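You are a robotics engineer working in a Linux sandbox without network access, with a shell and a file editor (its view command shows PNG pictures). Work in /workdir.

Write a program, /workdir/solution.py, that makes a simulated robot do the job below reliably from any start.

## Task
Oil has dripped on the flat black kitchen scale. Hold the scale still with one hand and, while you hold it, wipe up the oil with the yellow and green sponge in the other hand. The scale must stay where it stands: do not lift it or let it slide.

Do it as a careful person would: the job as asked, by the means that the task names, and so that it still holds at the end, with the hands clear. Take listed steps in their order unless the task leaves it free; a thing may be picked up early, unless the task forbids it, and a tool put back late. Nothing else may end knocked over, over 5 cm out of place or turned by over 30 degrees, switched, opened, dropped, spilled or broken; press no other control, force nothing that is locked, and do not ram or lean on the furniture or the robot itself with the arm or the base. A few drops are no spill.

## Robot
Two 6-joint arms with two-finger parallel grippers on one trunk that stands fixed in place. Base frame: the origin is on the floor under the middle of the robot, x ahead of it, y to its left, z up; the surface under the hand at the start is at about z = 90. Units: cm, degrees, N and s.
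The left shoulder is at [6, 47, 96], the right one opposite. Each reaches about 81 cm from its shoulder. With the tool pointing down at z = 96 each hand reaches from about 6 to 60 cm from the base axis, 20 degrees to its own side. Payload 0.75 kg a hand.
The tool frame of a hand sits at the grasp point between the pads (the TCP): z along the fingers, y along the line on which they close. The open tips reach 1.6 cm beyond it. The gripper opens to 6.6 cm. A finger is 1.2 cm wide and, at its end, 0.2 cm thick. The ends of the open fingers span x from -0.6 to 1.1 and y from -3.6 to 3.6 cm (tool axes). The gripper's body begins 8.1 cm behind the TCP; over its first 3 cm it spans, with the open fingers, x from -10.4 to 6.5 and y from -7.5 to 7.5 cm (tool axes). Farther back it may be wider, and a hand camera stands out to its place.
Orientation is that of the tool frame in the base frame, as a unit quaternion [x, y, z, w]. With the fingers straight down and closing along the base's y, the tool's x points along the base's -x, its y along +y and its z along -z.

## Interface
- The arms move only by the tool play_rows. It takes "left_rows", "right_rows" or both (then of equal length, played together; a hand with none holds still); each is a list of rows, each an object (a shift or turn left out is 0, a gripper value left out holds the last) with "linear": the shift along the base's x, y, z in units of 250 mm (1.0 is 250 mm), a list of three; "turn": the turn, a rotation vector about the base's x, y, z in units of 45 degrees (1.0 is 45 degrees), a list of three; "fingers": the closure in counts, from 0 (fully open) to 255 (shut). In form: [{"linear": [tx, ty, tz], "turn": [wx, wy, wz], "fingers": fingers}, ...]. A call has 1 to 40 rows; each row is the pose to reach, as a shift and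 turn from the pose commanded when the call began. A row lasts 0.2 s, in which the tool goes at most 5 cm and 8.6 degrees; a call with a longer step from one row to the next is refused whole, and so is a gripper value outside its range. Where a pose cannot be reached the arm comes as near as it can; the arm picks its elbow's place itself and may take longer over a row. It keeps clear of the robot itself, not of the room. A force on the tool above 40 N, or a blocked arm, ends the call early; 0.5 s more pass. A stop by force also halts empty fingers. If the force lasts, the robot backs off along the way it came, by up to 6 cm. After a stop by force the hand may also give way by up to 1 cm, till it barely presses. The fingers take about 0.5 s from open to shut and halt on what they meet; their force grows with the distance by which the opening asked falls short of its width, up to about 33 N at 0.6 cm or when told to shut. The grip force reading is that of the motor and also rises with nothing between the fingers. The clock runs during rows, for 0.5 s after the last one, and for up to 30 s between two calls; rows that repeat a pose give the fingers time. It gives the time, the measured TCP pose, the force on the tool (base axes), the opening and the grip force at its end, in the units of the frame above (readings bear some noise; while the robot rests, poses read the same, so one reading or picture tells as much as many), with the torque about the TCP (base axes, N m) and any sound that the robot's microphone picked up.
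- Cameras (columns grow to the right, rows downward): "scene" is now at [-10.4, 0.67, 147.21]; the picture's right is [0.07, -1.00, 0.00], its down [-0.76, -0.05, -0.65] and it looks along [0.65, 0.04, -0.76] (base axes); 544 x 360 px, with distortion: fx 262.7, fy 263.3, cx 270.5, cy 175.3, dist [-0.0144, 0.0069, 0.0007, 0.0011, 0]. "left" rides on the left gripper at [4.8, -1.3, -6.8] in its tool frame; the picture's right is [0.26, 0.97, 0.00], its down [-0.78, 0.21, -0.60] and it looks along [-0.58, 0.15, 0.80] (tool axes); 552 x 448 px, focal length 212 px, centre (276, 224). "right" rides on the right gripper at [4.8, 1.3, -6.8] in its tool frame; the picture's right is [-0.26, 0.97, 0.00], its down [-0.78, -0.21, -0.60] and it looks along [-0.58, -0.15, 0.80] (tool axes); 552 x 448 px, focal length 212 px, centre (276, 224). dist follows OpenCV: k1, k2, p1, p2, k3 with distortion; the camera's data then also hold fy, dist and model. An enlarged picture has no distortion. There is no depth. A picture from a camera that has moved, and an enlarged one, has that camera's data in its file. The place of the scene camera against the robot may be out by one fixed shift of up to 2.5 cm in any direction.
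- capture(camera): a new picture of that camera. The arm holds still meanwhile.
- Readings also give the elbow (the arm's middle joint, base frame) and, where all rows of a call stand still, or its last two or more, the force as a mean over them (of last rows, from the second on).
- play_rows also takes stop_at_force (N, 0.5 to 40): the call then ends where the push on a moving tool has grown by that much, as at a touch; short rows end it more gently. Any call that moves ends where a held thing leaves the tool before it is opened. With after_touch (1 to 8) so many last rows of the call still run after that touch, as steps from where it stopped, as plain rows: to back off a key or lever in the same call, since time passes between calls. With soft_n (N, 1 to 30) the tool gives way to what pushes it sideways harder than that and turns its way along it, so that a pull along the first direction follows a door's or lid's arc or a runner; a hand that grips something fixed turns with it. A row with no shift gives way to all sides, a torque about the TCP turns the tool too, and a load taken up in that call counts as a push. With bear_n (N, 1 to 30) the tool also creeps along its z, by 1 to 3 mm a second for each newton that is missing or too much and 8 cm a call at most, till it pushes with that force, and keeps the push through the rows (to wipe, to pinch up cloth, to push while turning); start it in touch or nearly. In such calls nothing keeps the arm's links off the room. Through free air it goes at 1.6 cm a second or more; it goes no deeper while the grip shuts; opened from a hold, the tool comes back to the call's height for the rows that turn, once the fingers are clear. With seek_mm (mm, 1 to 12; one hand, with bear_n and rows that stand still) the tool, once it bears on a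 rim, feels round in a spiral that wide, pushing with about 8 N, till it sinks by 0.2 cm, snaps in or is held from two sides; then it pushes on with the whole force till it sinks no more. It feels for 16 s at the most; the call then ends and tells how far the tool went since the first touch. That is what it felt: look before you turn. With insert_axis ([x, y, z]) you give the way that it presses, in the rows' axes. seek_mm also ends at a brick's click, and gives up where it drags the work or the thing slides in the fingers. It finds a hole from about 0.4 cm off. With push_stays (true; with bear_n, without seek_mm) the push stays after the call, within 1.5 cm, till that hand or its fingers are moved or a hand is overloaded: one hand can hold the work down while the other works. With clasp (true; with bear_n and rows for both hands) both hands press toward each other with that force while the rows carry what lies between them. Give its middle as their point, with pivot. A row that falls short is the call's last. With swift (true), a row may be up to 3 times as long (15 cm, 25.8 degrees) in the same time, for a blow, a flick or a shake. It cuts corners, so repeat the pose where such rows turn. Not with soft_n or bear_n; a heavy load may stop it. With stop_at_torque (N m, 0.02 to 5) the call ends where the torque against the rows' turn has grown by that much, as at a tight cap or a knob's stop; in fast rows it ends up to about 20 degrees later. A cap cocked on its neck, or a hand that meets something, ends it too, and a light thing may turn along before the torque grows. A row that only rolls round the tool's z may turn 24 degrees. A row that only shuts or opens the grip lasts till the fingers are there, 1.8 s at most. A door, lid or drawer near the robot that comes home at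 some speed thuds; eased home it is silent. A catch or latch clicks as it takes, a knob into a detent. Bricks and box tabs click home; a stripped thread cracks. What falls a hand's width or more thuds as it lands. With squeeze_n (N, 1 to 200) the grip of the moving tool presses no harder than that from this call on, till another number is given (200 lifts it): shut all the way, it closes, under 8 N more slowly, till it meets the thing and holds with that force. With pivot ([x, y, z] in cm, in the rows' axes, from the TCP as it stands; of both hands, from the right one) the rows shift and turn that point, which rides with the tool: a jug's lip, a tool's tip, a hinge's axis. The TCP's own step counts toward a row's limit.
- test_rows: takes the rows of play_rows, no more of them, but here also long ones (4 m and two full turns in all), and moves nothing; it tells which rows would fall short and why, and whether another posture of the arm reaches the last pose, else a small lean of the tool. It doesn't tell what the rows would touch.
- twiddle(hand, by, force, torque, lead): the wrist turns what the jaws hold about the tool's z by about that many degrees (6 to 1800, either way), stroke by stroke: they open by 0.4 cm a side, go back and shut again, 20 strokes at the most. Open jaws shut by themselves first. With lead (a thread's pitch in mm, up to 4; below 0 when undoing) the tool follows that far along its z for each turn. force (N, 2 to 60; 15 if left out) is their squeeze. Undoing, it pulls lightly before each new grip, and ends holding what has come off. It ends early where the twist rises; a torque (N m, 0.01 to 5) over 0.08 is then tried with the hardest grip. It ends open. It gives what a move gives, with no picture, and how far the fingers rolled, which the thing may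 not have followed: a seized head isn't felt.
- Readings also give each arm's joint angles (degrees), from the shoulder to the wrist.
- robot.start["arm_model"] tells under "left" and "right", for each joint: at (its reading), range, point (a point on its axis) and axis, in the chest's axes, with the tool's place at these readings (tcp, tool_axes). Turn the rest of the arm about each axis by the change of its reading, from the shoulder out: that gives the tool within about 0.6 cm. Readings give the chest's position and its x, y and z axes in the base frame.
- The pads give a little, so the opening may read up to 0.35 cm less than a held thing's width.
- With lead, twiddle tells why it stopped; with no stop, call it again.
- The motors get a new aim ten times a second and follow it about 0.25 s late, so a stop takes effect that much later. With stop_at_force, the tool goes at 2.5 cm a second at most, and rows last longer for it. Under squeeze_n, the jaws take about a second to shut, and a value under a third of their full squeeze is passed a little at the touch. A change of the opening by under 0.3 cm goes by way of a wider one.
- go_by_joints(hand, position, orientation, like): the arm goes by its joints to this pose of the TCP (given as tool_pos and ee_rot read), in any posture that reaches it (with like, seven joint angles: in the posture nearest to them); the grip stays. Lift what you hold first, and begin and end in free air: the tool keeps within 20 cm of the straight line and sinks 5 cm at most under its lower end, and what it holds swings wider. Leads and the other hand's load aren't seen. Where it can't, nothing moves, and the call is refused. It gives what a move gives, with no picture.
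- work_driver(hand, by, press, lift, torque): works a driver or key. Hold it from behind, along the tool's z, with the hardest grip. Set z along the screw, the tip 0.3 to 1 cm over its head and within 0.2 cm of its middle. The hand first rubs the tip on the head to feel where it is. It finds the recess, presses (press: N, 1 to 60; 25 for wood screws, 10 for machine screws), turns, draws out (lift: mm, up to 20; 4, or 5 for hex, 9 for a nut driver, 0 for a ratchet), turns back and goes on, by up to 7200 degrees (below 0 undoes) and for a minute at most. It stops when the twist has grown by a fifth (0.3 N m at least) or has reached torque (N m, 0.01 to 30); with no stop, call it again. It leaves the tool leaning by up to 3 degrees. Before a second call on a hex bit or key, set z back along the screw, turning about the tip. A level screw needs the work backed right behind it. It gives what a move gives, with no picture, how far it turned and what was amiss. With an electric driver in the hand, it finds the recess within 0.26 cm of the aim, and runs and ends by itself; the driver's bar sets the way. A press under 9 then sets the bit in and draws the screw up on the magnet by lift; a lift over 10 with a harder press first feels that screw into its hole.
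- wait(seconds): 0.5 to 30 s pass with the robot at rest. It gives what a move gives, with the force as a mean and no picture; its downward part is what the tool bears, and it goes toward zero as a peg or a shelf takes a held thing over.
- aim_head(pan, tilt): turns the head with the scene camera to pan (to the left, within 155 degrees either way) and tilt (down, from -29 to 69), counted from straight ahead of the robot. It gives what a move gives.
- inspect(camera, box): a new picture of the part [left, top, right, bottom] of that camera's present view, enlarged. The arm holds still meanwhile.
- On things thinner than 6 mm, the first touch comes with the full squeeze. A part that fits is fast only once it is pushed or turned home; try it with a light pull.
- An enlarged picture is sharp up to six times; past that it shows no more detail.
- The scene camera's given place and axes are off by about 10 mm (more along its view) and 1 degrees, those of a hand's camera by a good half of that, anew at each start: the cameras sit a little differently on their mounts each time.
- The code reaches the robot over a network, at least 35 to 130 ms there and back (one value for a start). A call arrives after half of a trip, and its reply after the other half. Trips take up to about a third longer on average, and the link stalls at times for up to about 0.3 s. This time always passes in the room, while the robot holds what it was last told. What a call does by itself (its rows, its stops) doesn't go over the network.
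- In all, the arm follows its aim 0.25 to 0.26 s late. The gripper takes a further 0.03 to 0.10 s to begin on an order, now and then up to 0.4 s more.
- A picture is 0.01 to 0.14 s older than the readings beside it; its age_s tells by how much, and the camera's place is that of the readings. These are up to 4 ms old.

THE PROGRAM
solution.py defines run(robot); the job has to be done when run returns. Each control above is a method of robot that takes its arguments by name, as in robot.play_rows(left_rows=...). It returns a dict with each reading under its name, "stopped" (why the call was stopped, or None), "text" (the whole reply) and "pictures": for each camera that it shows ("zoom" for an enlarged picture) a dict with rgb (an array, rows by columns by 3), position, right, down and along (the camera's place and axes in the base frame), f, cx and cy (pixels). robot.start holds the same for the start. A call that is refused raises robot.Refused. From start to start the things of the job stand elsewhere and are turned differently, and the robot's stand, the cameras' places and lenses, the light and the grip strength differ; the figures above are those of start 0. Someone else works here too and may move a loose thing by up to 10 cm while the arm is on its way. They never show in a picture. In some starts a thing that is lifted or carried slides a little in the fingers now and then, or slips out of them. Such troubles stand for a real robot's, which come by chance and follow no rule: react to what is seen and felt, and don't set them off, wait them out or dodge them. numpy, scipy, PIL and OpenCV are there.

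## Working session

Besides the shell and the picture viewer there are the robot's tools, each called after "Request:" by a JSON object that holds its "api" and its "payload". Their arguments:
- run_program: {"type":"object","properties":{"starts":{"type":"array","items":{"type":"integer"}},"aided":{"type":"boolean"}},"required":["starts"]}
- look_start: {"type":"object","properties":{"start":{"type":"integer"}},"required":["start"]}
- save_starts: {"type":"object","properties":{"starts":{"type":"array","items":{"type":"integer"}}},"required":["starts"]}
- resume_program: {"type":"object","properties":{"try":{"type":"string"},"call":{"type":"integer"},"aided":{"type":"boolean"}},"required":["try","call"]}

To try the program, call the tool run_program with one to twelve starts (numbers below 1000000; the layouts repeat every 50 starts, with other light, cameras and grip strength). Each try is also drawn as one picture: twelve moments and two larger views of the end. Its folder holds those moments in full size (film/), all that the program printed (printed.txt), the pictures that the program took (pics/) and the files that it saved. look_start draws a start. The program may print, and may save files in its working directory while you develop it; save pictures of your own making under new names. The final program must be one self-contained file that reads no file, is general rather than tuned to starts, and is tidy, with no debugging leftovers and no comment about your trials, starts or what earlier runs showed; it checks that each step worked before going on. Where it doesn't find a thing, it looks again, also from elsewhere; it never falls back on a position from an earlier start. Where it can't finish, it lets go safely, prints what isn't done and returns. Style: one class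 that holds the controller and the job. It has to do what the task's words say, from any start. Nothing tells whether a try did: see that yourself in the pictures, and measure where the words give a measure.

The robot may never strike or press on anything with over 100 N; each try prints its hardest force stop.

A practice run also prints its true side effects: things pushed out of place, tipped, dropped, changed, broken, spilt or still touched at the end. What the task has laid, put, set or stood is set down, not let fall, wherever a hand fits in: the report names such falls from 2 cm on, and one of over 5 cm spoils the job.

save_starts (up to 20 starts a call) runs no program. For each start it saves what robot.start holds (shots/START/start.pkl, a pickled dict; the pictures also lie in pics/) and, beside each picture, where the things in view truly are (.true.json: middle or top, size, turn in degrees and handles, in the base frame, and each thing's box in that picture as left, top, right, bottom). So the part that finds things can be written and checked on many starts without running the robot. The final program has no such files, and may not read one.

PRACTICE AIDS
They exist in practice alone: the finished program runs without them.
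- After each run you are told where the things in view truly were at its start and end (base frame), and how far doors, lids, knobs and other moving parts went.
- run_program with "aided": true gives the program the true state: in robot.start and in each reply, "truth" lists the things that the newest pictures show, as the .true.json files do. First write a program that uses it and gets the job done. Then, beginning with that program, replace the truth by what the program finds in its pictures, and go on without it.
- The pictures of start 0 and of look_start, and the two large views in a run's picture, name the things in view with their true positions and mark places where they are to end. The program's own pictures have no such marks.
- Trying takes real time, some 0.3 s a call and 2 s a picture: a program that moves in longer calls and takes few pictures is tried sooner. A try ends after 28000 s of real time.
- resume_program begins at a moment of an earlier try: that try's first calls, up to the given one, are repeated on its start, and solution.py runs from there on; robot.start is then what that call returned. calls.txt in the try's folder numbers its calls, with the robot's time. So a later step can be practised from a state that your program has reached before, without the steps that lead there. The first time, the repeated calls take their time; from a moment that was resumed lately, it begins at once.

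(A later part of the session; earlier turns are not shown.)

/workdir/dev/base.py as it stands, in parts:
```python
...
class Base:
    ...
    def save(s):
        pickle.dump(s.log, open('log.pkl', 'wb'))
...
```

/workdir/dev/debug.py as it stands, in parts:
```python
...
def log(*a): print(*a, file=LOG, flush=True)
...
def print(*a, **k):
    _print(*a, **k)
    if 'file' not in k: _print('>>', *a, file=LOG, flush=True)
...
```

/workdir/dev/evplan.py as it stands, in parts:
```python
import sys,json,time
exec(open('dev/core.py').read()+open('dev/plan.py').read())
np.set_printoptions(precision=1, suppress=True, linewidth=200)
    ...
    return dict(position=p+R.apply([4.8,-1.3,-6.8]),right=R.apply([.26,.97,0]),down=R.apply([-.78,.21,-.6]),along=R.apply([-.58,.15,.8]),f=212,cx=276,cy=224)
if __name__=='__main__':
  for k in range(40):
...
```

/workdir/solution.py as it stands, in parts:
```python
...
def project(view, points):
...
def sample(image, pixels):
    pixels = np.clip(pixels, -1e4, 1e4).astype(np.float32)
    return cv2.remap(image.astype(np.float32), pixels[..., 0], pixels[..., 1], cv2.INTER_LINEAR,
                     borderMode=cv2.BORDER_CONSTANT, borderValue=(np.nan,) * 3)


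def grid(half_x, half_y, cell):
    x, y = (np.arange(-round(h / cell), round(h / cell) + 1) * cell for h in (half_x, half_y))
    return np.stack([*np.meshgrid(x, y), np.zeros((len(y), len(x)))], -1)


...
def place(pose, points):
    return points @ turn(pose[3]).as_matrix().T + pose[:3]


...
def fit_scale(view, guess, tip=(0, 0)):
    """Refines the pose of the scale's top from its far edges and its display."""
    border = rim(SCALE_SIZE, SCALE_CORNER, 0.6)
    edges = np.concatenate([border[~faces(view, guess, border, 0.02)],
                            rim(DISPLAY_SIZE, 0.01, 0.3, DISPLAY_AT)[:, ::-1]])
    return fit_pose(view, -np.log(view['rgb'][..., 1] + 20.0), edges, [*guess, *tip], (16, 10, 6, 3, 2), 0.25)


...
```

```bash
cd /workdir && cat dev/job.py; cat dev/debug.py
```

```text
class Job:
    """Holds the scale down with the left hand and wipes it with the sponge in the right."""

    def __init__(self, robot):
        self.robot = robot
        self.state = robot.start
        self.mount = {}
        self.scene = None
        self.scale_seen = None
        self.scale = None
        self.stain = None
        self.left_body = np.zeros((0, 3))
        self.tilt = None
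        self.home = None
        self.carrying = False
        self.held_azimuth = None

    # Controller

    def position(self, hand):
        return np.array(self.state[f'{hand}_tool_pos'], float)

    def rotation(self, hand):
        return Rot.from_quat(self.state[f'{hand}_ee_rot'])

    def azimuth(self):
        """Which way the right fingers lean."""
        return bearing(self.rotation('right').apply([0, 1, 0])) - 90

    def gap(self, hand):
        return self.state[f'{hand}_finger_gap']

    def holding(self):
        return bool(self.state.get('left_still pressing with'))

    def play(self, hand, rows, **options):
        self.state = self.robot.play_rows(**{f'{hand}_rows': rows}, **options)
        if self.carrying:
            self.held_azimuth = self.azimuth()
            if self.gap('right') < EMPTY_GAP:
                self.carrying = False
                raise RuntimeError('the sponge slipped out of the fingers')
        if self.state['stopped']:
            raise RuntimeError(f"the {hand} hand was stopped: {self.state['stopped']}")

    def move(self, hand, position, rot, pace=3.0, within=0.5, tries=3, **grip):
        """Goes straight to a pose and makes up for what the soft joints leave undone."""
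        position = reachable(hand, position, rot)
        for _ in range(tries):
            shift = position - self.position(hand)
            twist = (rot * self.rotation(hand).inv()).as_rotvec(degrees=True)
            count = min(39, int(max(np.linalg.norm(shift) / pace, np.linalg.norm(twist) / 6.5)) + 1)
            self.play(hand, [{'linear': (t * shift / 25).tolist(), 'turn': (t * twist / 45).tolist(), **grip}
                             for t in [*np.arange(1, count + 1) / count, 1]])
            if np.linalg.norm(position - self.position(hand)) < within:
                return

    def press(self, hand, force, path, **options):
        """Bears down with a force while following a path of shifts."""
        rows = [{'linear': (np.asarray(shift) / 25).tolist()} for shift in path]
        self.play(hand, rows, bear_n=force, insert_axis=[0, 0, -1], **options)

    def rise(self, hand, height):
        x, y, z = self.position(hand)
        if z < height - 0.6:
            self.move(hand, np.array([x, y, height]), self.rotation(hand), pace=1.5, within=0.8, tries=4)

    def park(self, hand):
        """Takes an empty hand up and to its side."""
        if hand == 'right' and self.gap(hand) < OPENING - 0.3:
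            self.play(hand, [{'fingers': 0}] * 3)
        self.rise(hand, TABLE_Z + 12)
        turned = (self.rotation(hand) * pointing(0, 0).inv()).magnitude() > 0.1
        if turned or np.linalg.norm(self.position(hand) - PARK[hand]) > 2:
            self.move(hand, PARK[hand], pointing(0, 0), within=2, fingers=0)

    # Seeing

    def picture(self, camera):
        return self.robot.capture(camera=camera)['pictures'][camera]

    def look(self, hand):
        return hand_view(self.picture(hand), self.position(hand), self.rotation(hand), self.mount[hand], self.gap(hand))

    def views(self, hand):
        """Views of the worktop from one place after another."""
        for pan, tilt in HEAD_AIMS:
            self.robot.aim_head(pan=pan, tilt=tilt)
            self.scene = self.picture('scene')
            yield self.scene
        self.move(hand, LOOKOUT[hand], pointing(0, 0), within=2)
        view = self.look(hand)
        self.park(hand)
        yield view

    def close_view(self, at):
        middle = project(self.scene, at)
        half = np.array([20, 13.3]) * self.scene['f'] / ((at - self.scene['position']) @ self.scene['along'])
        box = np.clip([middle - half, middle + half], 0, self.scene['rgb'].shape[1::-1])
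        return self.robot.inspect(camera='scene', box=box.astype(int).ravel().tolist())['pictures']['zoom']

    def prepare(self):
        """Parks the hands and measures how their cameras sit."""
        for hand in PARK:
            if hand not in self.mount:
                self.park(hand)
                shift, score = calibrate(self.picture(hand), self.position(hand), self.rotation(hand), self.gap(hand))
                self.mount[hand] = shift if score > 0.5 else np.zeros(3)

    def locate_scale(self):
        for view in self.views('left'):
            fit = find_scale(view, (44, 3), 24, range(0, 360, 5))
            if fit['score'] > 0.6 and fit['match'] > 0.5:
                fit = fit_scale(self.close_view(fit['pose'][:3]), fit['pose'])
                if fit['score'] < 0.5:
                    continue
                self.scale_seen = fit['pose']
                patches = find_oil(fit)
                if self.stain is None and patches and len(patches[0]) > 100:
                    self.stain = patches[0]
                if self.stain is not None:
                    return
        raise RuntimeError('no scale with oil on it was found')

    def locate_sponge(self):
        for view in self.views('right'):
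            fit = find_sponge(view, (38, -10), 36)
            if fit and fit['score'] > 0.7:
                return np.array([*fit['pose'][:2], SPONGE_TOP, fit['pose'][3]])
        raise RuntimeError('the sponge was not found')

    def oil_left(self):
        """What is left of the oil; also makes sure that the scale stands where it stood."""
        fit = fit_scale(self.close_view(self.scale_seen[:3]), self.scale_seen)
        if fit['score'] < 0.4 or np.linalg.norm(fit['pose'][:2] - self.scale_seen[:2]) > 1.5:
            self.park('left')
            raise RuntimeError('the scale is not seen where it stood')
        stain = cKDTree(self.stain)
        return [patch for patch in find_oil(fit) if stain.query(patch.mean(0))[0] < 3]

    # The job

    def stain_middle(self, scale):
        return place(scale, (self.stain.min(0) + self.stain.max(0)) / 2)

    def hold_scale(self):
        """Sets the shut left fingers on the scale near its rim and leaves them pressing down."""
        if self.carrying:
            self.stand_by()
        else:
            self.park('right')
        self.park('left')
        self.locate_scale()
        pose = np.array([*self.scale_seen[:2], SCALE_TOP, self.scale_seen[3]])
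        oil = self.stain_middle(pose)
        spot, rot = choose_hold(pose, oil, self.tilt or choose_tilt(oil), self.scene['position'])
        offset = -FINGERTIP * rot.apply(UP)
        fit = None
        for height in (13, 6):
            self.move('left', place(pose, spot) + offset + height * UP, rot, within=1)
            view = self.look('left')
            fit = fit_scale(view, pose, fit['tip']) if fit else find_scale(view, pose, 6, pose[3] + np.arange(-8, 9, 4))
            if fit['score'] < 0.6 or abs(fit['pose'][2] - SCALE_TOP) > 2:
                raise RuntimeError('the left camera does not see the scale where it was expected')
            pose = fit['pose']
        self.play('left', [{'fingers': 255}] * 3)
        touch = place(pose, spot) + offset
        self.move('left', touch + 1.2 * UP, rot, pace=1.2, within=0.4)
        self.press('left', HOLD_N, np.zeros((14, 3)), push_stays=True)
        if not self.holding() or abs(self.position('left')[2] - touch[2]) > 1.2:
            self.park('left')
            raise RuntimeError('the left fingers did not come to rest on the scale')
        self.scale = np.array([*pose[:2], SCALE_TOP, pose[3]])
        self.left_body = self.position('left') + rot.apply(gripper(0))
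        self.tilt = self.tilt or choose_tilt(self.stain_middle(self.scale))

    def sighted(self, sponge, fit):
        """The sponge, brought up to date with a fit from the hand's present pose."""
        yaw = sponge['pose'][3] + wrap(fit['pose'][3] - sponge['pose'][3], 180)
        return {**sponge, 'pose': np.array([*fit['pose'][:3], yaw]), 'tip': fit['tip'],
                'axis': self.rotation('right').apply(UP)}

    def search_sponge(self, sponge):
        """Finds the sponge with the right camera, near where it should lie."""
        fit = find_sponge(self.look('right'), sponge['pose'], 14)
        if not fit or fit['score'] < 0.6 or np.linalg.norm((fit['pose'] - sponge['pose'])[:2]) > 5:
            raise RuntimeError('the sponge does not lie where it was expected')
        return self.sighted(sponge, fit)

    def follow_sponge(self, sponge):
        """Looks at the sponge from close by; None unless it lies flat and very nearly as expected."""
        expected = sponge['pose'] - [*drift(sponge, self.rotation('right')), 0]
        fit = fit_sponge(self.look('right'), expected, sponge['tip'])
        if fit['score'] < 0.65 or np.any(np.abs(fit['pose'] - expected) > [2.5, 2.5, 1.2, 25]):
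            return None
        return self.sighted(sponge, fit)

    def tip_height(self, sponge):
        """How high the leading fingertip is above the sponge's top."""
        rot = self.rotation('right')
        finger = (tipping(sponge['tip']) * rot).apply(leading_tip(sponge['side']))
        return (self.position('right') + drift(sponge, rot) + finger - sponge['pose'][:3])[2]

    def move_beside(self, sponge, way, **options):
        self.move('right', *aimed(sponge, *beside(sponge, *way)), **options)

    def edge_in(self, sponge, ways):
        """Takes the leading fingertip along in short steps, never upward: that would tip the sponge."""
        for height, aside, roll in ways:
            self.move_beside(sponge, (min(height, self.tip_height(sponge)), aside, roll), pace=0.3, tries=1)
            self.tip_log(sponge) #DBG

    def sink(self, sponge, height):
        """Lowers the leading fingertip to a height above the sponge's top, without passing it."""
        for _ in range(5):
            excess = self.tip_height(sponge) - height
            if excess < 0.3:
                return
            self.play('right', [{'linear': [0, 0, -0.8 * excess * t / 25]} for t in (1 / 3, 2 / 3, 1, 1)])

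    def draw_near(self, sponge, distance):
        """Hooks two fingertips behind the sponge's far side and slides it toward the robot."""
        middle, yaw = sponge['pose'][:3], sponge['pose'][3]
        quarters = round((bearing(middle - SHOULDER['right']) / 2 - yaw) / 90)
        azimuth, half = yaw + 90 * quarters, SPONGE_SIZE[quarters % 2] / 2
        out = heading(azimuth)
        rot = pointing(azimuth, least_tilt(middle + (half + 2) * out + 4 * UP, azimuth, 28))
        self.move('right', middle + 6 * UP, rot, within=1, fingers=150)
        edge = self.search_sponge(sponge)['pose'][:3] + half * out - FINGERTIP * rot.apply(UP)
        for beyond, height in ((2.8, 3), (2.8, 1), (2, -0.6), (1.5, -1.2), (1.6 - distance / 2, -1.4),
                               (1.6 - distance, -1.6), (3 - distance, -1), (3.5 - distance, 4)):
            self.move('right', edge + beyond * out + height * UP, rot, pace=0.7, tries=1)

    def approach_sponge(self):
        """Brings the open hand over the sponge, after drawing it nearer if it lies too far back."""
        scale = place(self.scale, block(*[(-side / 2, side / 2) for side in SCALE_SIZE], (0, 0)))
        obstacles = cKDTree(np.concatenate([scale, self.left_body]))
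        for _ in range(3):
            self.park('right')
            sponge = choose_grasp(self.locate_sponge(), self.tilt, obstacles, self.held_azimuth)
            self.move_beside(sponge, HOVER[0], within=1.5)
            sponge = self.search_sponge(sponge)
            self.home = self.home or sponge
            if too_far(sponge) <= 0:
                return sponge
            self.draw_near(sponge, min(too_far(sponge) + 1.5, 6))
        raise RuntimeError('the sponge lies too far back')

    def take_sponge(self):
        """Pinches the sponge across its width and lifts it a little.

        The fingers open barely wider than the sponge, so one comes down beside it first and nudges it along,
        which leaves all the room to the other. The slanting run-up takes the slack out of the joints.
        """
        sponge = self.approach_sponge()
        for way in HOVER[1:]:
            self.move_beside(sponge, way, pace=1.2, within=0.6, tries=2)
            sponge = self.follow_sponge(sponge)
            if sponge is None:
                raise RuntimeError('the sponge has moved')
        self.tip_log(sponge) #DBG
        self.edge_in(sponge, RUN_UP)
        self.sink(sponge, RUN_UP[-1][0])
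        self.edge_in(sponge, NUDGE)
        sponge = self.follow_sponge(nudged(sponge))
        if sponge is None:
            raise RuntimeError('the sponge does not lie flat by the finger')
        self.tip_log(sponge) #DBG
        self.edge_in(sponge, LEVEL_OUT)
        self.sink(sponge, -GRIP_DEPTH - 0.15)
        self.tip_log(sponge) #DBG
        self.play('right', [{'fingers': 255}] * 3, squeeze_n=SQUEEZE_N)
        if self.gap('right') < EMPTY_GAP:
            raise RuntimeError('the fingers closed on nothing')
        self.carrying = True
        self.rise('right', max(CARRY_Z, self.position('right')[2] + 4))
        roll = sponge_roll(self.picture('right'), self.azimuth())
        if roll is None or abs(roll) > 25 or not FIRM_GAP < self.gap('right') < 5.8:
            self.set_down(sponge)
            raise RuntimeError('the sponge did not sit well in the fingers')

    def set_down(self, sponge):
        """Stands the sponge on its front edge and opens: it sinks back flat, clear of the fingers it clings to."""
        azimuth = sponge['pose'][3]
        position, rot = beside(sponge, -GRIP_DEPTH, (OPENING - SPONGE_SIZE[1]) / 2, 0)
        self.move('right', *aimed(sponge, position + 4 * UP, rot), pace=2, within=1.5)
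        edge = sponge['pose'][:3] + SPONGE_SIZE[0] / 2 * heading(azimuth) - (SPONGE_TOP - TABLE_Z) * UP
        dip = Rot.from_rotvec(DIP * heading(azimuth + 90), degrees=True)
        position, rot = edge + dip.apply(position - edge), dip * rot
        self.move('right', *aimed(sponge, position + 2.2 * UP, rot), pace=2, within=1)
        self.move('right', *aimed(sponge, position + 0.3 * UP, rot), pace=0.8, tries=1)
        self.sink(sponge, (position + rot.apply(leading_tip(sponge['side'])) - sponge['pose'][:3])[2])
        self.carrying = False
        self.play('right', [{'fingers': 0}] * 4)
        for _ in range(2):
            if self.follow_sponge(sponge):
                break
            self.play('right', [{'fingers': 255}] * 3)
            self.play('right', [{'fingers': 0}] * 4)
        self.rise('right', position[2] + 4)

    def wipe_azimuth(self):
        return bearing(self.stain_middle(self.scale) - SHOULDER['right'])

    def stand_by(self):
        """Holds the sponge beside the oil, out of the head camera's way."""
        azimuth = self.wipe_azimuth()
        x, y, _ = self.stain_middle(self.scale) - 16 * heading(azimuth)
        self.rise('right', CARRY_Z)
        self.move('right', np.array([x, y, CARRY_Z]), pointing(azimuth, self.tilt), pace=2, within=1)

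    def wipe_round(self, patch):
        """Rubs the sponge once round the stain, shifted toward a patch of oil and clear of the button."""
        azimuth, middle = self.wipe_azimuth(), self.stain_middle(self.scale)
        rot = pointing(azimuth, self.tilt)
        toward = place(self.scale, (patch.min(0) + patch.max(0)) / 2) - middle
        corners = middle + toward * min(1, 1.5 / (np.linalg.norm(toward) + 1e-6)) + turn(azimuth).apply(LOOP)
        away = corners - place(self.scale, np.array([*BUTTON_AT, 0]))
        lack = np.maximum(2.8 - outside(turn(-azimuth).apply(away), SPONGE_SIZE, SPONGE_CORNER), 0)
        corners += away * (lack / np.linalg.norm(away, axis=1))[:, None]
        corners = np.array([reachable('right', np.array([x, y, WIPE_Z]), rot) for x, y, _ in corners])
        self.move('right', corners[0] + (CARRY_Z - WIPE_Z) * UP, rot, pace=2, within=1)
        self.move('right', corners[0] + 0.7 * UP, rot, pace=1, within=0.7)
        if not self.holding():
            raise RuntimeError('the left hand no longer holds the scale')
        self.press('right', WIPE_N, np.zeros((8, 3)))
        self.press('right', WIPE_N, pieces(corners, 0.8)[:, 1] - corners[0])

    def clean_scale(self):
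        self.prepare()
        if not self.holding():
            self.hold_scale()
        if not self.carrying:
            self.take_sponge()
        for _ in range(5):
            self.stand_by()
            patches = self.oil_left()
            if not patches:
                return
            if self.gap('right') < FIRM_GAP:
                self.set_down(resting_place(self.home))
                raise RuntimeError('the sponge has slid in the fingers')
            self.wipe_round(patches[0])
        raise RuntimeError('oil is still seen on the scale')

    def return_sponge(self):
        """Sets the sponge down where it lay, and looks that it stayed there."""
        if self.home is None:
            return
        if not self.carrying:
            self.take_sponge()
        goal = resting_place(self.home)
        self.stand_by()
        self.set_down(goal)
        offset = self.search_sponge(goal)['pose'] - goal['pose']
        if np.linalg.norm(offset[:2]) > 3 or abs(offset[3]) > 25:
            raise RuntimeError('the sponge does not lie as it lay')

    def clear_hands(self):
        if self.carrying:
            self.stand_by()
            self.press('right', 2, np.zeros((20, 3)))
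            self.carrying = False
        self.park('right')
        self.park('left')

    def run(self):
        for step, what in ((self.clean_scale, 'wiping up the oil'), (self.return_sponge, 'putting the sponge back'),
                           (self.clear_hands, 'taking the hands away')):
            for _ in range(ATTEMPTS):
                try:
                    step()
                    print(f'Done: {what}.')
                    break
                except (RuntimeError, self.robot.Refused) as setback:
                    print(f'Setback: {setback}.')
            else:
                print(f'Not done: {what}.')


def run(robot):
    Job(robot).run()


import sys, functools
np.set_printoptions(precision=2, suppress=True, linewidth=250)
LOG = open('log.txt', 'w')
def log(*a): print(*a, file=LOG, flush=True)
def who():
    f, names = sys._getframe(2), []
    while f:
        if 'self' in f.f_locals and isinstance(f.f_locals['self'], Job): names.append(f.f_code.co_name)
        f = f.f_back
    return '<'.join([n for n in names if n not in ('play', 'run', 'clean_scale', 'picture', 'look')][:3])
class Spy:
    def __init__(s, r): s.r = r; s.start = r.start; s.Refused = r.Refused; s.n = 0; s.last = None
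    def __getattr__(s, name):
        def call(**kw):
            s.n += 1
            r = getattr(s.r, name)(**kw)
            if name == 'play_rows':
                for h in ('left', 'right'):
                    if h + '_rows' in kw:
                        R = Rot.from_quat(r[h + '_ee_rot']); p = np.array(r[h + '_tool_pos'])
                        log(s.n, f"{r['time']:.1f}", who(), h[0], p, f"st {stretch(h, p, R):.1f}", 'F', r[h + '_contact_force'], 'gap', r[h + '_finger_gap'], r[h + '_grip_force'], 'H' if r.get('left_still pressing with') else '-', r['stopped'] or '', [l for l in r['text'].split('\n') if l and not l.startswith(('left_', 'right_', 'chest', 'head', 'time', 'left joints', 'right joints'))] or '')
            else: log(s.n, name, who(), kw.get('camera', ''))
            if r.get('truth'):
                ts = {t['name']: t for t in (r['truth']['things'] if isinstance(r['truth'], dict) else r['truth'])}
                if 'sponge' in ts:
                    t = ts['sponge']; c = np.array(t['corners']); e = max(c[1] - c[0], c[2] - c[1], key=np.linalg.norm)
                    line = f"sponge {t['centre']} top {t['top_z']} yaw {wrap(bearing(e), 180):.0f}"
                    if line != getattr(s, 'last', None) or False: log('      T', line)
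                    s.__dict__['last'] = line
            return r
        return call
def spy(name, show):
    f = globals()[name]
    def g(*a, **k):
        r = f(*a, **k); log('   ', name, show(r)); return r
    globals()[name] = g
S = lambda f: f and f"{f['pose']} tip {f['tip']} sc {f['score']:.2f} seen {f['seen']:.2f} m {f.get('match', 0):.2f}"
spy('fit_sponge', S); spy('fit_scale', S); spy('find_scale', lambda f: f['match']); spy('calibrate', str); spy('sponge_roll', str); spy('choose_tilt', str); spy('choose_grasp', lambda s: (s['pose'], s['tilt'], s['side'], round(wrap(s['pose'][3] - bearing(s['pose'][:3] - SHOULDER['right'])))))
spy('choose_hold', lambda r: (r[0], bearing(r[1].apply(UP))))
spy('find_oil', lambda ps: [(round(len(p) * .01, 2), p.mean(0)[:2], np.ptp(p, axis=0)[:2]) for p in ps])
_print = print
def print(*a, **k):
    _print(*a, **k)
    if 'file' not in k: _print('>>', *a, file=LOG, flush=True)
def peek(self, at):
    self.picture('right'); m = project(self.scene, at)
    self.robot.inspect(camera='scene', box=[int(m[0] - 50), int(m[1] - 36), int(m[0] + 50), int(m[1] + 30)])
Job.peek = peek
def tip_log(j, sponge):
    side = sponge['side']; rot = j.rotation('right'); out = []
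    for s in (side, -side):
        tip = j.position('right') + drift(sponge, rot) + Rot.from_rotvec([*sponge['tip'], 0], degrees=True).apply(rot.apply(leading_tip(s)))
        out.append(turn(-sponge['pose'][3]).apply(tip - sponge['pose'][:3]) * [1, side, 1] - [0, 3, 0])
    log('      tip', out[0], 'B z', out[1][2].round(2), 'J', j.state['right_joint angles'][4:6])
Job.tip_log = tip_log
def run(robot):
    Job(Spy(robot)).run()
```

```bash
cd /workdir && cat dev/sm.py dev/show.py dev/evwipe.py dev/lg.sh; ls runs | tail -20; ls runs/021* | head -30
```

```text
import sys,glob,re
num=lambda s:[float(x) for x in re.findall(r'-?\d+\.?\d*',s.replace('np.float64',''))]
for d in sorted(glob.glob(f'/workdir/runs/{int(sys.argv[1]):03d}_*')):
    out=d.split('start')[-1]+':'; T=[0]*5; gap=0; prev=''; low=9; z=0; opened=False
    for l in open(d+'/log.txt'):
        if 'T sponge' in l:
            T=num(l)
            if opened: out+=f' ->{T[2]},{T[3]} y{T[4]:.0f}'; opened=False
        m=re.search(r' r \[(.*?)\].* gap (\S+)',l)
        if m:
            g=float(m.group(2)); z=num(m.group(1))[2]
            if 'wipe_round' in l: low=min(low,g)
            if 'set_down' in l and g>6.4 and gap<6.4: out+=f' | rel c{T[2]} t{T[3]}'; opened=True
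            gap=g
        if 'choose_grasp' in l: nf=0; v=num(l); out+=f'\n   G t{v[4]:.0f} tw{v[6]:.0f} y{T[4]:.0f}'
        elif 'fit_sponge' in l:
            v=num(l)
            if 'follow_sponge<take' in prev: nf+=1
            if 'follow_sponge<take' in prev and nf==3: out+=f' nudged sc{v[6]:.2f} dz{v[2]-lastz:.1f} dyaw{(v[3]-lasty+90)%180-90:.0f}'
            if 'set_down' in prev: out+=f' sc{v[6]:.2f} dz{v[2]-lastz:.1f}'
            else: lastz,lasty=v[2],v[3]
        elif 'sponge_roll' in l: out+=f' roll {l.split()[1][:4]} gap {gap} c{T[2]} y{T[4]:.0f}'
        elif 'find_oil' in l:
            out+=' oil'+str([a for a in re.findall(r'\((\d+\.\d+), array',l)]).replace("'",'')+(f' g{low}' if low<9 else ''); low=9
        elif '>> Setback' in l or '>> Not' in l: out+=' !!'+l[12:].strip()
        prev=l
    print(out)
# usage: show.py ncols run:cam:i,j,k ...   (i-th picture of that camera, 0 = first taken by anyone)
import sys, glob
from PIL import Image, ImageDraw
n=int(sys.argv[1]); ims=[]
for a in sys.argv[2:]:
    run,cam,idx=a.split(':'); r,s=run.split('_'); fs=sorted(glob.glob(f'runs/{int(r):03d}_start{s}/pics/*_{cam}.png'))
    for f in (fs if idx=='*' else [fs[int(i)] for i in idx.split(',')]):
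        im=Image.open(f).convert('RGB'); ImageDraw.Draw(im).text((4,4),run+' '+f.split('/')[-1],fill=(255,0,255)); ims.append(im)
w=max(i.width for i in ims); h=max(i.height for i in ims)
M=Image.new('RGB',(w*n,h*((len(ims)+n-1)//n)))
for k,i in enumerate(ims): M.paste(i,(w*(k%n),h*(k//n)))
if M.width>1700: M=M.resize((1700,M.height*1700//M.width),Image.LANCZOS)
M.save('dev/t.png')
exec(open('dev/evplan.py').read().split("if __name__")[0])
import glob,re
num=lambda s:[float(x) for x in re.findall(r'-?\d+\.?\d*',s.replace('np.float64',''))]
for r in sys.argv[1:]:
  for d in sorted(glob.glob(f'runs/{int(r):03d}_*')):
    k=int(d.split('start')[-1])
    if k%50>=40: continue
    sc,_=truth(k%50); oil=place(sc,np.array([0,2.3,0])); az=bearing(oil-SHOULDER['right']); L=open(d+'/log.txt').read().split('\n'); n=0
    for i,l in enumerate(L):
        if 'fit_scale' in l and 'hold_scale' in L[i-1] and 'capture' in L[i-1]: fs=np.array(num(l))
        if 'fit_sponge' in l and 'nudged' in L[i-1]: tip=num(l)[4:6]
        if 'press<wipe_round' in l:
            n+=1
            if n==1 and 'T sponge' in L[i+1]:
                T=np.array(num(L[i+1])); p=np.array(num(l)[2:5])
                print(k,'sponge-oil',turn(-az).apply(T[:3]-oil)[:2],'tcp-oil',turn(-az).apply(p-oil),'top-c %.1f'%(T[3]-T[2]),'yaw %.0f'%wrap(T[4]-az,180),'| left err',fs[:3]-sc[:3],'tip',fs[4:6],'| right tip',np.array(tip))
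#!/bin/sh
# lg.sh run start
grep -v "^[0-9]* \(capture\|inspect\|aim_head\)" /workdir/runs/$(printf %03d $1)_start$2/log.txt | sed -e 's/np.float64//g; s/array//g; s/ m 0.00//; s/  */ /g' | cut -c1-${W:-150}
019_start16
019_start24
019_start32
019_start5
020_start0
020_start15
020_start24
020_start5
021_start50
021_start53
021_start54
021_start56
021_start58
021_start59
021_start60
021_start62
021_start64
021_start67
021_start68
021_start74
runs/021_start50:
calls.txt
film
film.png
log.txt
pics
printed.txt
solution.py

runs/021_start53:
calls.txt
film
film.png
log.txt
pics
printed.txt
solution.py

runs/021_start54:
calls.txt
film
film.png
log.txt
pics
printed.txt
solution.py

runs/021_start56:
calls.txt
film
```

```bash
cd /workdir && python dev/sm.py 21; python dev/evwipe.py 21; python dev/show.py 4 $(for s in 50 53 54 56 58 59 60 62 64 67 68 74; do echo 21_$s:zoom:-1; done)
```

```text
50: oil[19.05]
   G t38 tw57 y-79
   G t38 tw52 y-80 nudged sc0.97 dz0.0 dyaw4 roll -1.7 gap 4.46 c96.0 y-74 oil[19.25, 0.2] oil[] g4.03 | rel c93.9 t97.5 ->91.6,93.2 y-80 sc0.99 dz0.2
53: oil[19.17]
   G t32 tw14 y67 nudged sc0.97 dz0.2 dyaw-1 roll 3.57 gap 4.3 c95.3 y66 oil[18.74] oil[0.66] g4.3 | rel c94.6 t98.1 ->91.6,93.2 y54 sc1.00 dz-0.2
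54: oil[20.86]
   G t32 tw16 y67 nudged sc0.95 dz-0.3 dyaw-1 roll 2.33 gap 3.61 c96.3 y64 oil[21.21, 0.08] oil[] g3.59 | rel c94.2 t97.8 ->91.6,93.2 y62 sc0.99 dz0.2
56: oil[19.08]
   G t32 tw-60 y-11 nudged sc0.97 dz-0.0 dyaw-3 roll 0.08 gap 3.93 c95.5 y-15 oil[18.84] oil[] g3.93 | rel c94.0 t97.6 ->92.8,95.5 y-9 sc0.99 dz1.3
58: oil[19.47]
   G t32 tw61 y-86 nudged sc0.97 dz-0.1 dyaw3 roll -0.1 gap 4.14 c95.7 y-81 oil[18.99] oil[] g4.14 | rel c94.4 t98.1 ->91.6,93.2 y-83 sc0.95 dz0.3
59: oil[19.43]
   G t32 tw-55 y-3 roll 5.12 gap 3.54 c95.6 y-10 oil[18.23, 1.31] oil[1.51] g3.17 | rel c94.0 t97.6 ->91.6,93.2 y-8 sc1.00 dz-0.1
60: oil[19.12]
   G t33 tw44 y-90 nudged sc0.97 dz-0.1 dyaw3 roll -0.6 gap 4.44 c96.4 y-85 oil[19.21] oil[] g4.06 | rel c94.2 t97.7 ->91.6,93.2 y-86 sc1.00 dz0.3
62: oil[18.91]
   G t32 tw25 y74 nudged sc0.96 dz-0.1 dyaw-1 roll -0.4 gap 4.11 c95.6 y73 oil[18.87] oil[] g4.11 | rel c94.2 t97.8 ->93.9,97.9 y65 sc0.27 dz1.0 | rel c93.7 t97.3 ->91.6,93.2 y71 sc0.99 dz-0.1
64: oil[20.21]
   G t37 tw-30 y25 nudged sc0.97 dz-0.2 dyaw-5 roll 4.40 gap 4.29 c96.1 y19 oil[20.1] oil[] g4.29 | rel c94.7 t98.4 ->91.6,93.2 y40 sc1.00 dz0.4
67: oil[19.62]
   G t32 tw-7 y23 nudged sc1.00 dz-0.2 dyaw-6 roll 2.79 gap 4.38 c96.2 y17 oil[19.53] oil[] g4.38 | rel c94.9 t98.6 ->91.6,93.2 y22 sc1.00 dz0.3
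68: oil[19.61]
   G t32 tw-42 y1 nudged sc0.97 dz-0.0 dyaw-4 roll 3.42 gap 4.29 c95.7 y-4 oil[18.59] oil[0.18, 0.11] g4.29 | rel c94.7 t98.3 ->91.6,93.2 y-4 sc1.00 dz0.2
74: oil[19.73]
   G t32 tw55 y-79
   G t32 tw53 y-78 nudged sc0.97 dz0.2 dyaw4 roll 1.92 gap 4.29 c95.1 y-72 oil[19.59] oil[0.1] g4.24 | rel c93.8 t97.5 ->91.6,93.2 y-80 sc0.99 dz-0.6Traceback (most recent call last):
  File "/workdir/dev/evwipe.py", line 16, in <module>
    print(k,'sponge-oil',turn(-az).apply(T[:3]-oil)[:2],'tcp-oil',turn(-az).apply(p-oil),'top-c %.1f'%(T[3]-T[2]),'yaw %.0f'%wrap(T[4]-az,180),'| left err',fs[:3]-sc[:3],'tip',fs[4:6],'| right tip',np.array(tip))
                                                                                                                                                                                                               ^^^
NameError: name 'tip' is not defined. Did you mean: 'zip'?
```

View /workdir/dev/t.png

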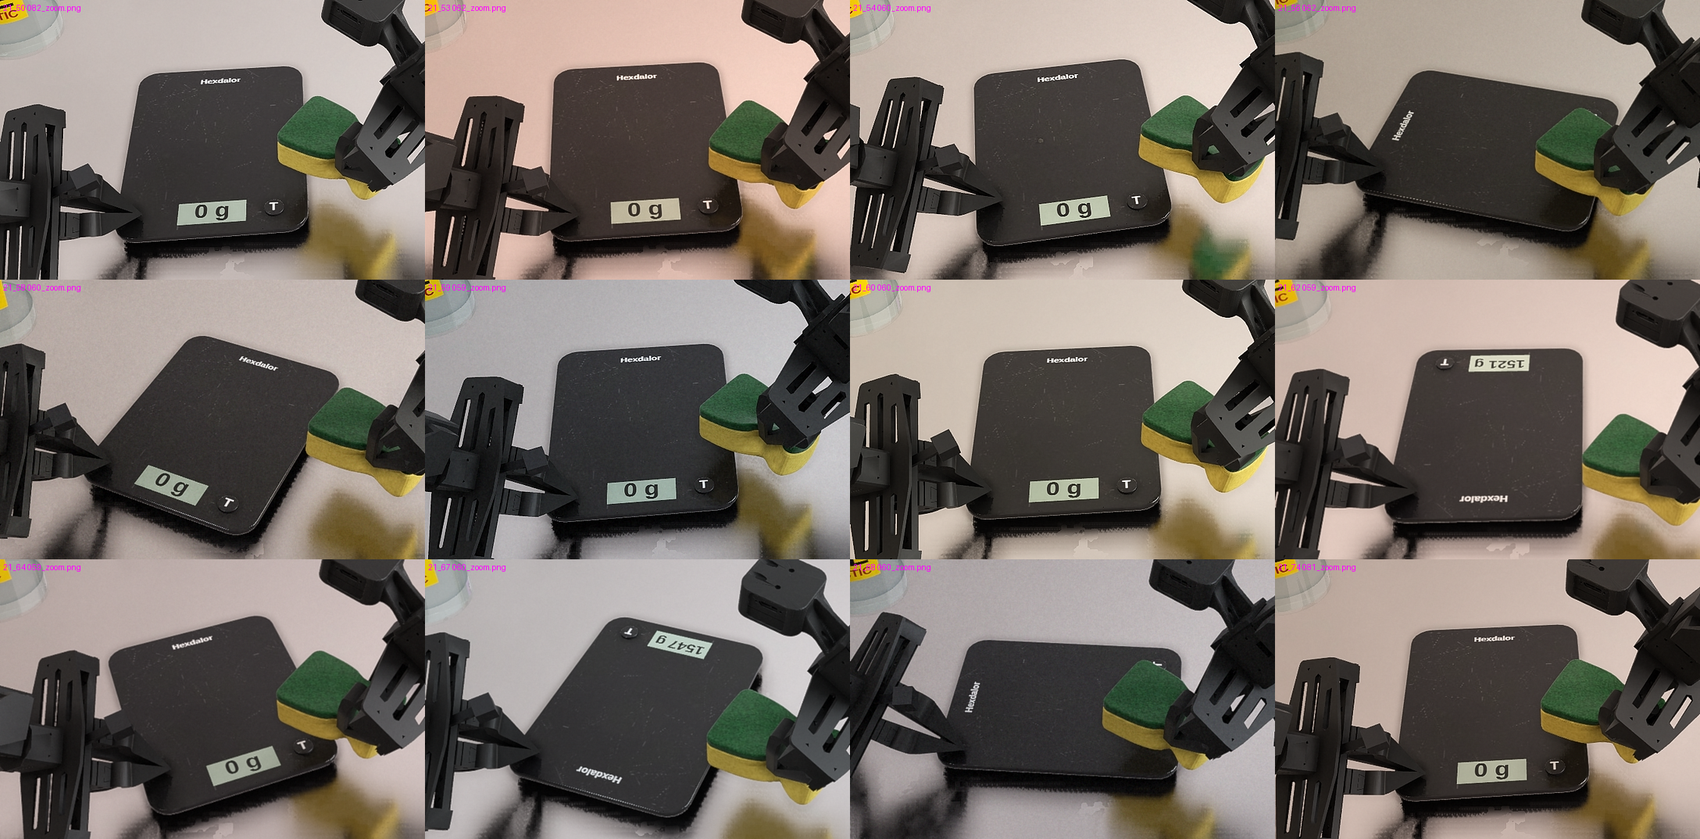

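```bash
cd /workdir && ls runs/021_start54/pics | grep zoom; python - <<'E'
from PIL import Image
import glob
fs=sorted(glob.glob('runs/021_start54/pics/*_zoom.png'))
ims=[Image.open(f).convert('RGB') for f in fs[-2:]]
print(ims[0].size)
M=Image.new('RGB',(1600,800))
for k,i in enumerate(ims):
    w,h=i.size
    M.paste(i.crop((int(w*.33),int(h*.25),int(w*.33)+int(h*.45),int(h*.70))).resize((800,800),Image.BICUBIC).point(lambda v:min(255,v*2)),(800*k,0))
M.save('dev/t.png')
E
W=140 dev/lg.sh 21 54 | grep -A12 "find_oil" | tail -32
```

```text
008_zoom.json
008_zoom.png
047_zoom.json
047_zoom.png
060_zoom.json
060_zoom.png
(544, 358)
13 14.5 move<hold_scale l [35.77 11.32 93.92] st 36.6 F [2.0, -0.7, 6.0] gap 0.0 16.4 - 
14 17.9 press<hold_scale l [35.93 11.09 92.71] st 36.1 F [1.2, 2.2, 14.1] gap 0.0 16.3 H 
 choose_tilt 32
 fit_sponge [ 34.02 -13.78 96.77 65.62] tip [-0. 0.] sc 1.00 seen 1.00
--
 find_oil [(21.21, ([0.03, 2.37]), ([6. , 5.6])), (0.08, ([ 7.28, -6.14]), ([0.3, 0.2]))]
40 49.6 move<wipe_round r [45.12 -0.38 96.95] st 53.4 F [-14.0, -16.7, -3.6] gap 3.59 7.2 H 
 T sponge [45.8, 0.2, 95.9] top 97.9 yaw 47
41 50.8 move<wipe_round r [45.38 -0.51 95.51] st 53.0 F [0.7, 3.8, 6.3] gap 3.59 6.9 H 
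 T sponge [46.1, 0.1, 94.4] top 96.5 yaw 47
42 53.0 press<wipe_round r [45.44 -0.5 94.31] st 52.5 F [2.0, 3.3, 8.8] gap 3.63 7.7 H 
 T sponge [46.2, 0.1, 93.5] top 95.3 yaw 47
43 57.5 press<wipe_round r [44.51 0.72 93.51] st 52.3 F [3.0, 14.6, 8.7] gap 3.7 9.6 H 
 T sponge [45.2, 1.4, 93.4] top 95.5 yaw 49
44 58.9 move<rise<stand_by r [45.13 -0.59 94.48] st 53.1 F [-3.2, -1.9, -6.9] gap 3.63 7.9 H 
 T sponge [45.8, 0.0, 93.6] top 95.5 yaw 47
45 60.3 move<rise<stand_by r [44.81 0.5 96.5 ] st 53.5 F [3.1, 2.8, -5.1] gap 3.59 7.5 H 
 T sponge [45.5, 1.1, 95.5] top 97.5 yaw 49
--
 find_oil []
>> Done: wiping up the oil.
50 65.5 move<stand_by<return_sponge r [36.15 -8.42 98.07] st 42.5 F [2.3, 1.8, 5.6] gap 3.59 7.8 H 
 T sponge [36.9, -7.7, 97.0] top 99.0 yaw 47
51 67.0 move<set_down<return_sponge r [ 34.05 -13.96 95.65] st 38.2 F [9.2, 11.9, 0.3] gap 3.59 7.3 H 
 T sponge [34.6, -13.1, 94.6] top 96.6 yaw 65
52 68.8 move<set_down<return_sponge r [ 34.89 -12.88 98.8 ] st 49.6 F [-9.5, -13.8, -4.3] gap 3.59 7.4 H 
 T sponge [34.5, -12.5, 97.1] top 100.6 yaw 64
53 70.3 move<set_down<return_sponge r [ 35.05 -12.31 96.61] st 49.3 F [1.4, 1.3, 6.9] gap 3.59 7.3 H 
 T sponge [34.7, -12.0, 94.9] top 98.4 yaw 64
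54 71.7 sink<set_down<return_sponge r [ 35. -12.27 95.97] st 49.0 F [1.1, 1.1, 5.4] gap 3.59 7.2 H 
 T sponge [34.7, -11.9, 94.2] top 97.8 yaw 64
55 73.3 set_down<return_sponge r [ 34.94 -12.25 95.92] st 49.0 F [-0.4, -1.7, 3.4] gap 6.59 0.0 H 
```

View /workdir/dev/t.png

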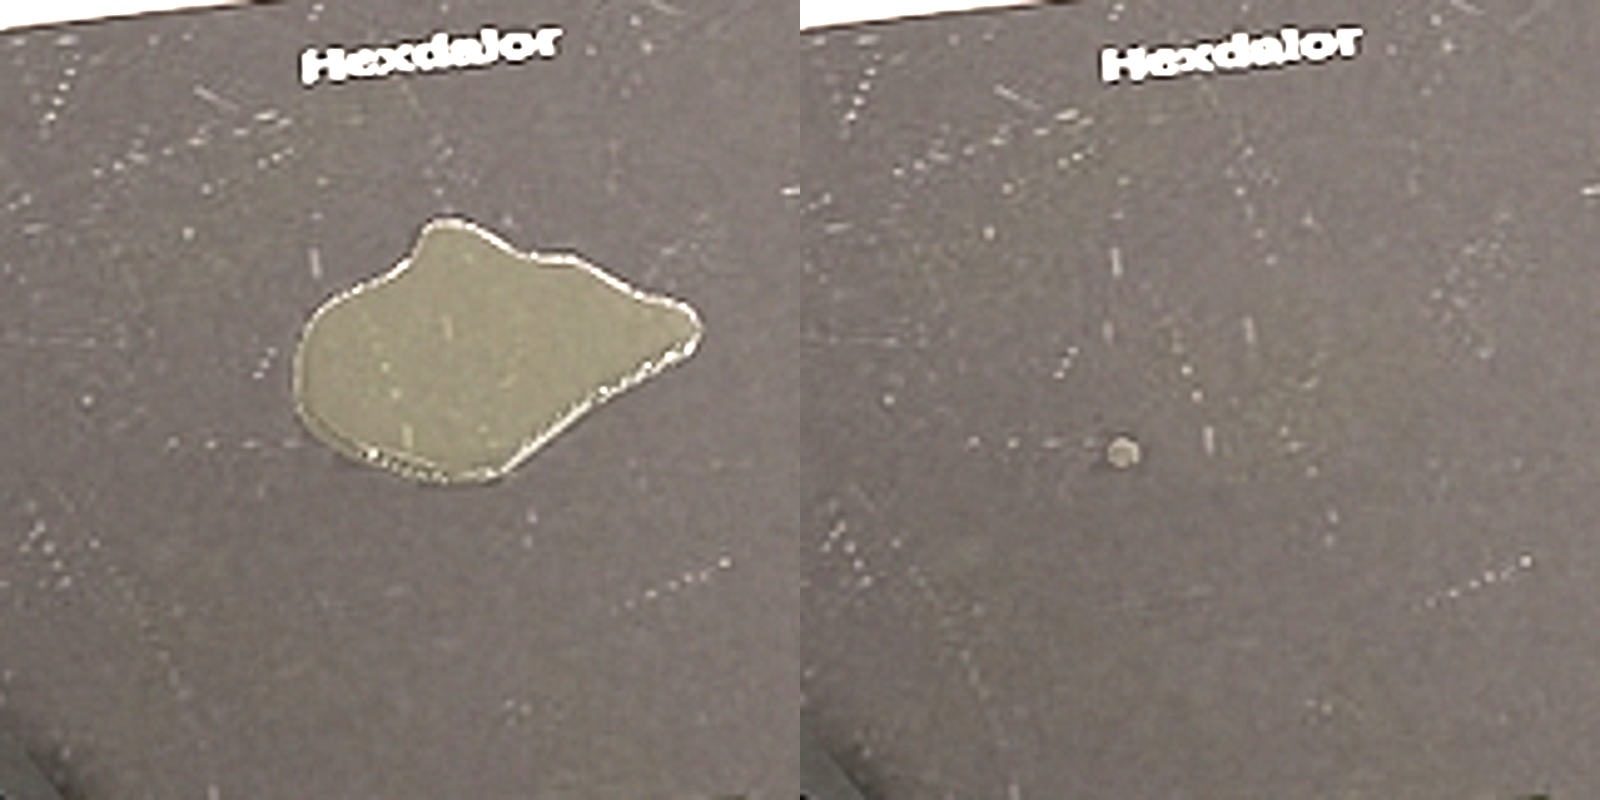

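```bash
cd /workdir && head -30 dev/evplan.py; cat runs/021_start54/pics/060_zoom.json; cat > dev/evdrop.py <<'E'
exec(open('dev/core.py').read()); exec(open('dev/plan.py').read())
import glob,re,json,sys
from PIL import Image
np.set_printoptions(precision=2,suppress=True)
num=lambda s:[float(x) for x in re.findall(r'-?\d+\.?\d*',s.replace('np.float64',''))]
def load(f):
    j=json.load(open(f.replace('.png','.json'))); v={k:(np.array(x) if isinstance(x,list) else x) for k,x in j.items()}
    v['rgb']=np.array(Image.open(f).convert('RGB')); return v
def cases():
  for d in sorted(glob.glob('runs/0*')):
    try: L=open(d+'/log.txt').read().split('\n')
    except: continue
    oil=[i for i,l in enumerate(L) if 'find_oil' in l]
    if len(oil)<3 or not any('Done: wiping' in l for l in L): continue
    i=oil[-1]; fs=[l for l in L[:i] if 'fit_scale' in l][-1]; n=[l for l in L[:i] if 'inspect' in l and 'oil_left' in l]
    if not n: continue
    n=int(n[-1].split()[0]); f=d+f'/pics/{n:03d}_zoom.png'
    zs=sorted(glob.glob(d+'/pics/*_zoom.png')); f=min(zs,key=lambda z:abs(int(z.split('/')[-1][:3])-n))
    yield d,f,num(fs)[:4]
if __name__=='__main__':
  for d,f,p in cases(): print(d,f,p)
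E
python dev/evdrop.py | wc -l;  python dev/evdrop.py | tail -14
```

```text
import sys,json,time
exec(open('dev/core.py').read()+open('dev/plan.py').read())
np.set_printoptions(precision=1, suppress=True, linewidth=200)
EYE=np.array([-10.4,0.7,147.2])
def wrist(h,p,R):
    w=p-20*R.apply(UP)-SHOULDER[h]; r=np.hypot(*w[:2]); d=np.linalg.norm(w); L1,L2=30.6,30.0
    a=np.degrees(np.arctan2(w[2],r)); b=np.degrees(np.arccos(np.clip((L2**2+d*d-L1**2)/(2*L2*d),-1,1)))
    return (pointing(bearing(w),90+a-b).inv()*R).as_euler('ZYZ',degrees=True)

def truth(k):
    th={}
    for c in ('scene','left','right'):
        for t in json.load(open(f'shots/{k}/pics/000_{c}.true.json'))['things']: th[t['name']]=t
    c=np.array(th['sponge']['corners']); e=max(c[1]-c[0],c[2]-c[1],key=np.linalg.norm)
    return np.array([*th['kitchen scale']['centre'][:2],91.8,th['kitchen scale']['yaw']]), np.array([*th['sponge']['centre'][:2],92.4,bearing(e)])
def camview(p,R):
    return dict(position=p+R.apply([4.8,-1.3,-6.8]),right=R.apply([.26,.97,0]),down=R.apply([-.78,.21,-.6]),along=R.apply([-.58,.15,.8]),f=212,cx=276,cy=224)
if __name__=='__main__':
  for k in range(40):
    sc,sp=truth(k); oil=place(sc,np.array([0,2.3,0])); t=choose_tilt(oil); t0=time.time()
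    spot,R=choose_hold(sc,oil,t,EYE); dt=time.time()-t0; at=place(sc,spot); p=at-1.6*R.apply(UP); P=p+R.apply(gripper(0))
    az=bearing(oil-SHOULDER['right']); H=pointing(az,t).apply(gripper(3.2))
    cl=min(cKDTree(P).query(H+z*UP+oil+c)[0].min() for c in turn(az).apply(LOOP) for z in (2,4.5))
    cs=min(cKDTree(P).query(turn(az).apply(block((-4.5,4.5),(-3,3),(0,3.2)))+oil+c)[0].min() for c in turn(az).apply(LOOP))
    seen=[]
    for d in (13,7):
        u=project(camview(p+d*UP,R),place(sc,rim(SCALE_SIZE,2,1)[:,0])); seen.append(((u>0)&(u<[552,448])).all(1).mean())
    ob=cKDTree(np.concatenate([place(sc,block((-8.5,8.5),(-11,11),(0,0))),P]))
    a=choose_grasp(sp,t,ob); G=pointing(a,t); Q=sp[:3]+G.apply(gripper(6.6))
    hov=sp[:3]+8*(UP-0.8*np.tan(np.radians(t))*heading(a))
{"position": [-10.07, -0.91, 147.71], "right": [-0.0857, -0.9963, 0.0], "down": [-0.7275, 0.0626, -0.6832], "along": [0.6807, -0.0585, -0.7302], "f": 1029.0, "cx": 397.2, "cy": 219.9, "age_s": 0.126}33
runs/019_start32 runs/019_start32/pics/050_zoom.png [48.98, 11.47, 94.19, 99.91]
runs/019_start5 runs/019_start5/pics/073_zoom.png [40.21, 9.37, 96.73, 251.48]
runs/021_start50 runs/021_start50/pics/068_zoom.png [42.75, 9.76, 95.73, 270.11]
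runs/021_start53 runs/021_start53/pics/049_zoom.png [42.87, -1.6, 94.45, 269.55]
runs/021_start54 runs/021_start54/pics/047_zoom.png [44.33, 3.33, 94.22, 274.61]
runs/021_start56 runs/021_start56/pics/048_zoom.png [41.99, 3.54, 93.44, 341.56]
runs/021_start58 runs/021_start58/pics/047_zoom.png [44.7, -0.43, 91.81, 239.61]
runs/021_start59 runs/021_start59/pics/046_zoom.png [44.57, 6.04, 93.39, 271.05]
runs/021_start60 runs/021_start60/pics/047_zoom.png [47.75, 5.88, 91.44, 269.69]
runs/021_start62 runs/021_start62/pics/045_zoom.png [41.96, 6.94, 94.06, 86.48]
runs/021_start64 runs/021_start64/pics/046_zoom.png [42.9, 8.88, 93.83, 288.23]
runs/021_start67 runs/021_start67/pics/046_zoom.png [44.7, 7.11, 90.74, 66.0]
runs/021_start68 runs/021_start68/pics/046_zoom.png [43.28, 0.29, 94.19, 351.08]
runs/021_start74 runs/021_start74/pics/067_zoom.png [43.28, 5.96, 94.21, 270.16]
```

```bash
cd /workdir && cat > dev/evdrop2.py <<'E'
exec(open('dev/evdrop.py').read().split("if __name__")[0])
rows=[]
for d,_,p in cases():
    f=sorted(glob.glob(d+'/pics/*_zoom.png'))[-1]
    if 'peek' in open(d+'/solution.py').read().split('class Job')[1].split('def log')[0]: continue
    v=load(f); fit=fit_scale(v,p)
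    if fit['score']<.5: continue
    local=grid(8.5,11,.1); raw=np.nan_to_num(sample(v['rgb'],project(fit['view'],place(fit['pose'],local))))
    near=np.linalg.norm(local[...,:2]-[0,2.3],axis=-1)<4.5
    out=[]
    for s in (1.0,1.5):
        rgb=cv2.GaussianBlur(raw,(0,0),s); tint=(rgb[...,1]-rgb[...,2])/(rgb.mean(2)+10)
        sp=cv2.dilate((tint-np.median(tint[near])>0.3).astype(np.uint8),np.ones((11,11),np.uint8))>0
        t=tint-np.median(tint[near]); m=near&~sp; noise=1.48*np.median(np.abs(t[m])); k=np.unravel_index(np.where(m,t,-1).argmax(),t.shape)
        out.append(f'{t[k]:.3f} {t[k]/noise:.1f}σ @{local[k][:2]}')
    L=np.log(raw.mean(2)+10).astype(np.float32)
    op=cv2.morphologyEx(cv2.GaussianBlur(L,(0,0),.5),cv2.MORPH_OPEN,np.ones((3,3),np.uint8)); bg=cv2.medianBlur(np.uint8(np.clip((L-np.median(L[near]))*200+128,0,255)),15)/200.-128/200+np.median(L[near])
    b=op-bg; k=np.unravel_index(np.where(m,b,-1).argmax(),t.shape)
    print(d[5:],out,f'bright {b[k]:.3f} @{local[k][:2]}')
E
python dev/evdrop2.py
```

```text
009_start0 ['0.049 4.3σ @[-0.4  0.4]', '0.044 4.5σ @[-0.4  0.4]'] bright 0.054 @[-2.9  0.7]
021_start50 ['0.041 4.6σ @[0.9 0.9]', '0.038 4.7σ @[0.9 1. ]'] bright 0.050 @[-2.4  4.7]
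021_start53 ['0.037 3.8σ @[-0.2  1.2]', '0.035 4.1σ @[-0.2  1.2]'] bright 0.071 @[-2.3  4.8]
021_start54 ['0.047 4.8σ @[-2.3  0.6]', '0.039 4.5σ @[-2.3  0.6]'] bright 0.184 @[-2.4  0.5]
021_start56 ['0.043 3.4σ @[-3.5  4.6]', '0.037 3.5σ @[-3.5  4.6]'] bright 0.071 @[-0.9  0.4]
021_start58 ['0.052 3.6σ @[0.  1.5]', '0.042 3.6σ @[0.  1.6]'] bright 0.071 @[-1.2  0.6]
021_start59 ['0.049 3.3σ @[1.3 1.1]', '0.041 3.2σ @[1.  1.6]'] bright 0.083 @[-2.3  4.7]
021_start60 ['0.036 4.5σ @[0.6 2.9]', '0.033 4.6σ @[1.1 1.3]'] bright 0.040 @[-3.5  0.8]
021_start62 ['0.036 4.6σ @[1.3 1.6]', '0.033 4.9σ @[1.3 1.6]'] bright 0.068 @[-1.1  0.6]
021_start64 ['0.043 4.4σ @[-1.3  1.9]', '0.037 4.3σ @[-1.3  1.9]'] bright 0.060 @[-1.1  0.6]
021_start67 ['0.036 4.1σ @[1.2 1.3]', '0.033 4.2σ @[1.1 1.3]'] bright 0.076 @[-1.   0.6]
021_start74 ['0.037 4.5σ @[-0.5  1.2]', '0.033 4.5σ @[0.1 0.4]'] bright 0.050 @[-2.9  0.8]
```

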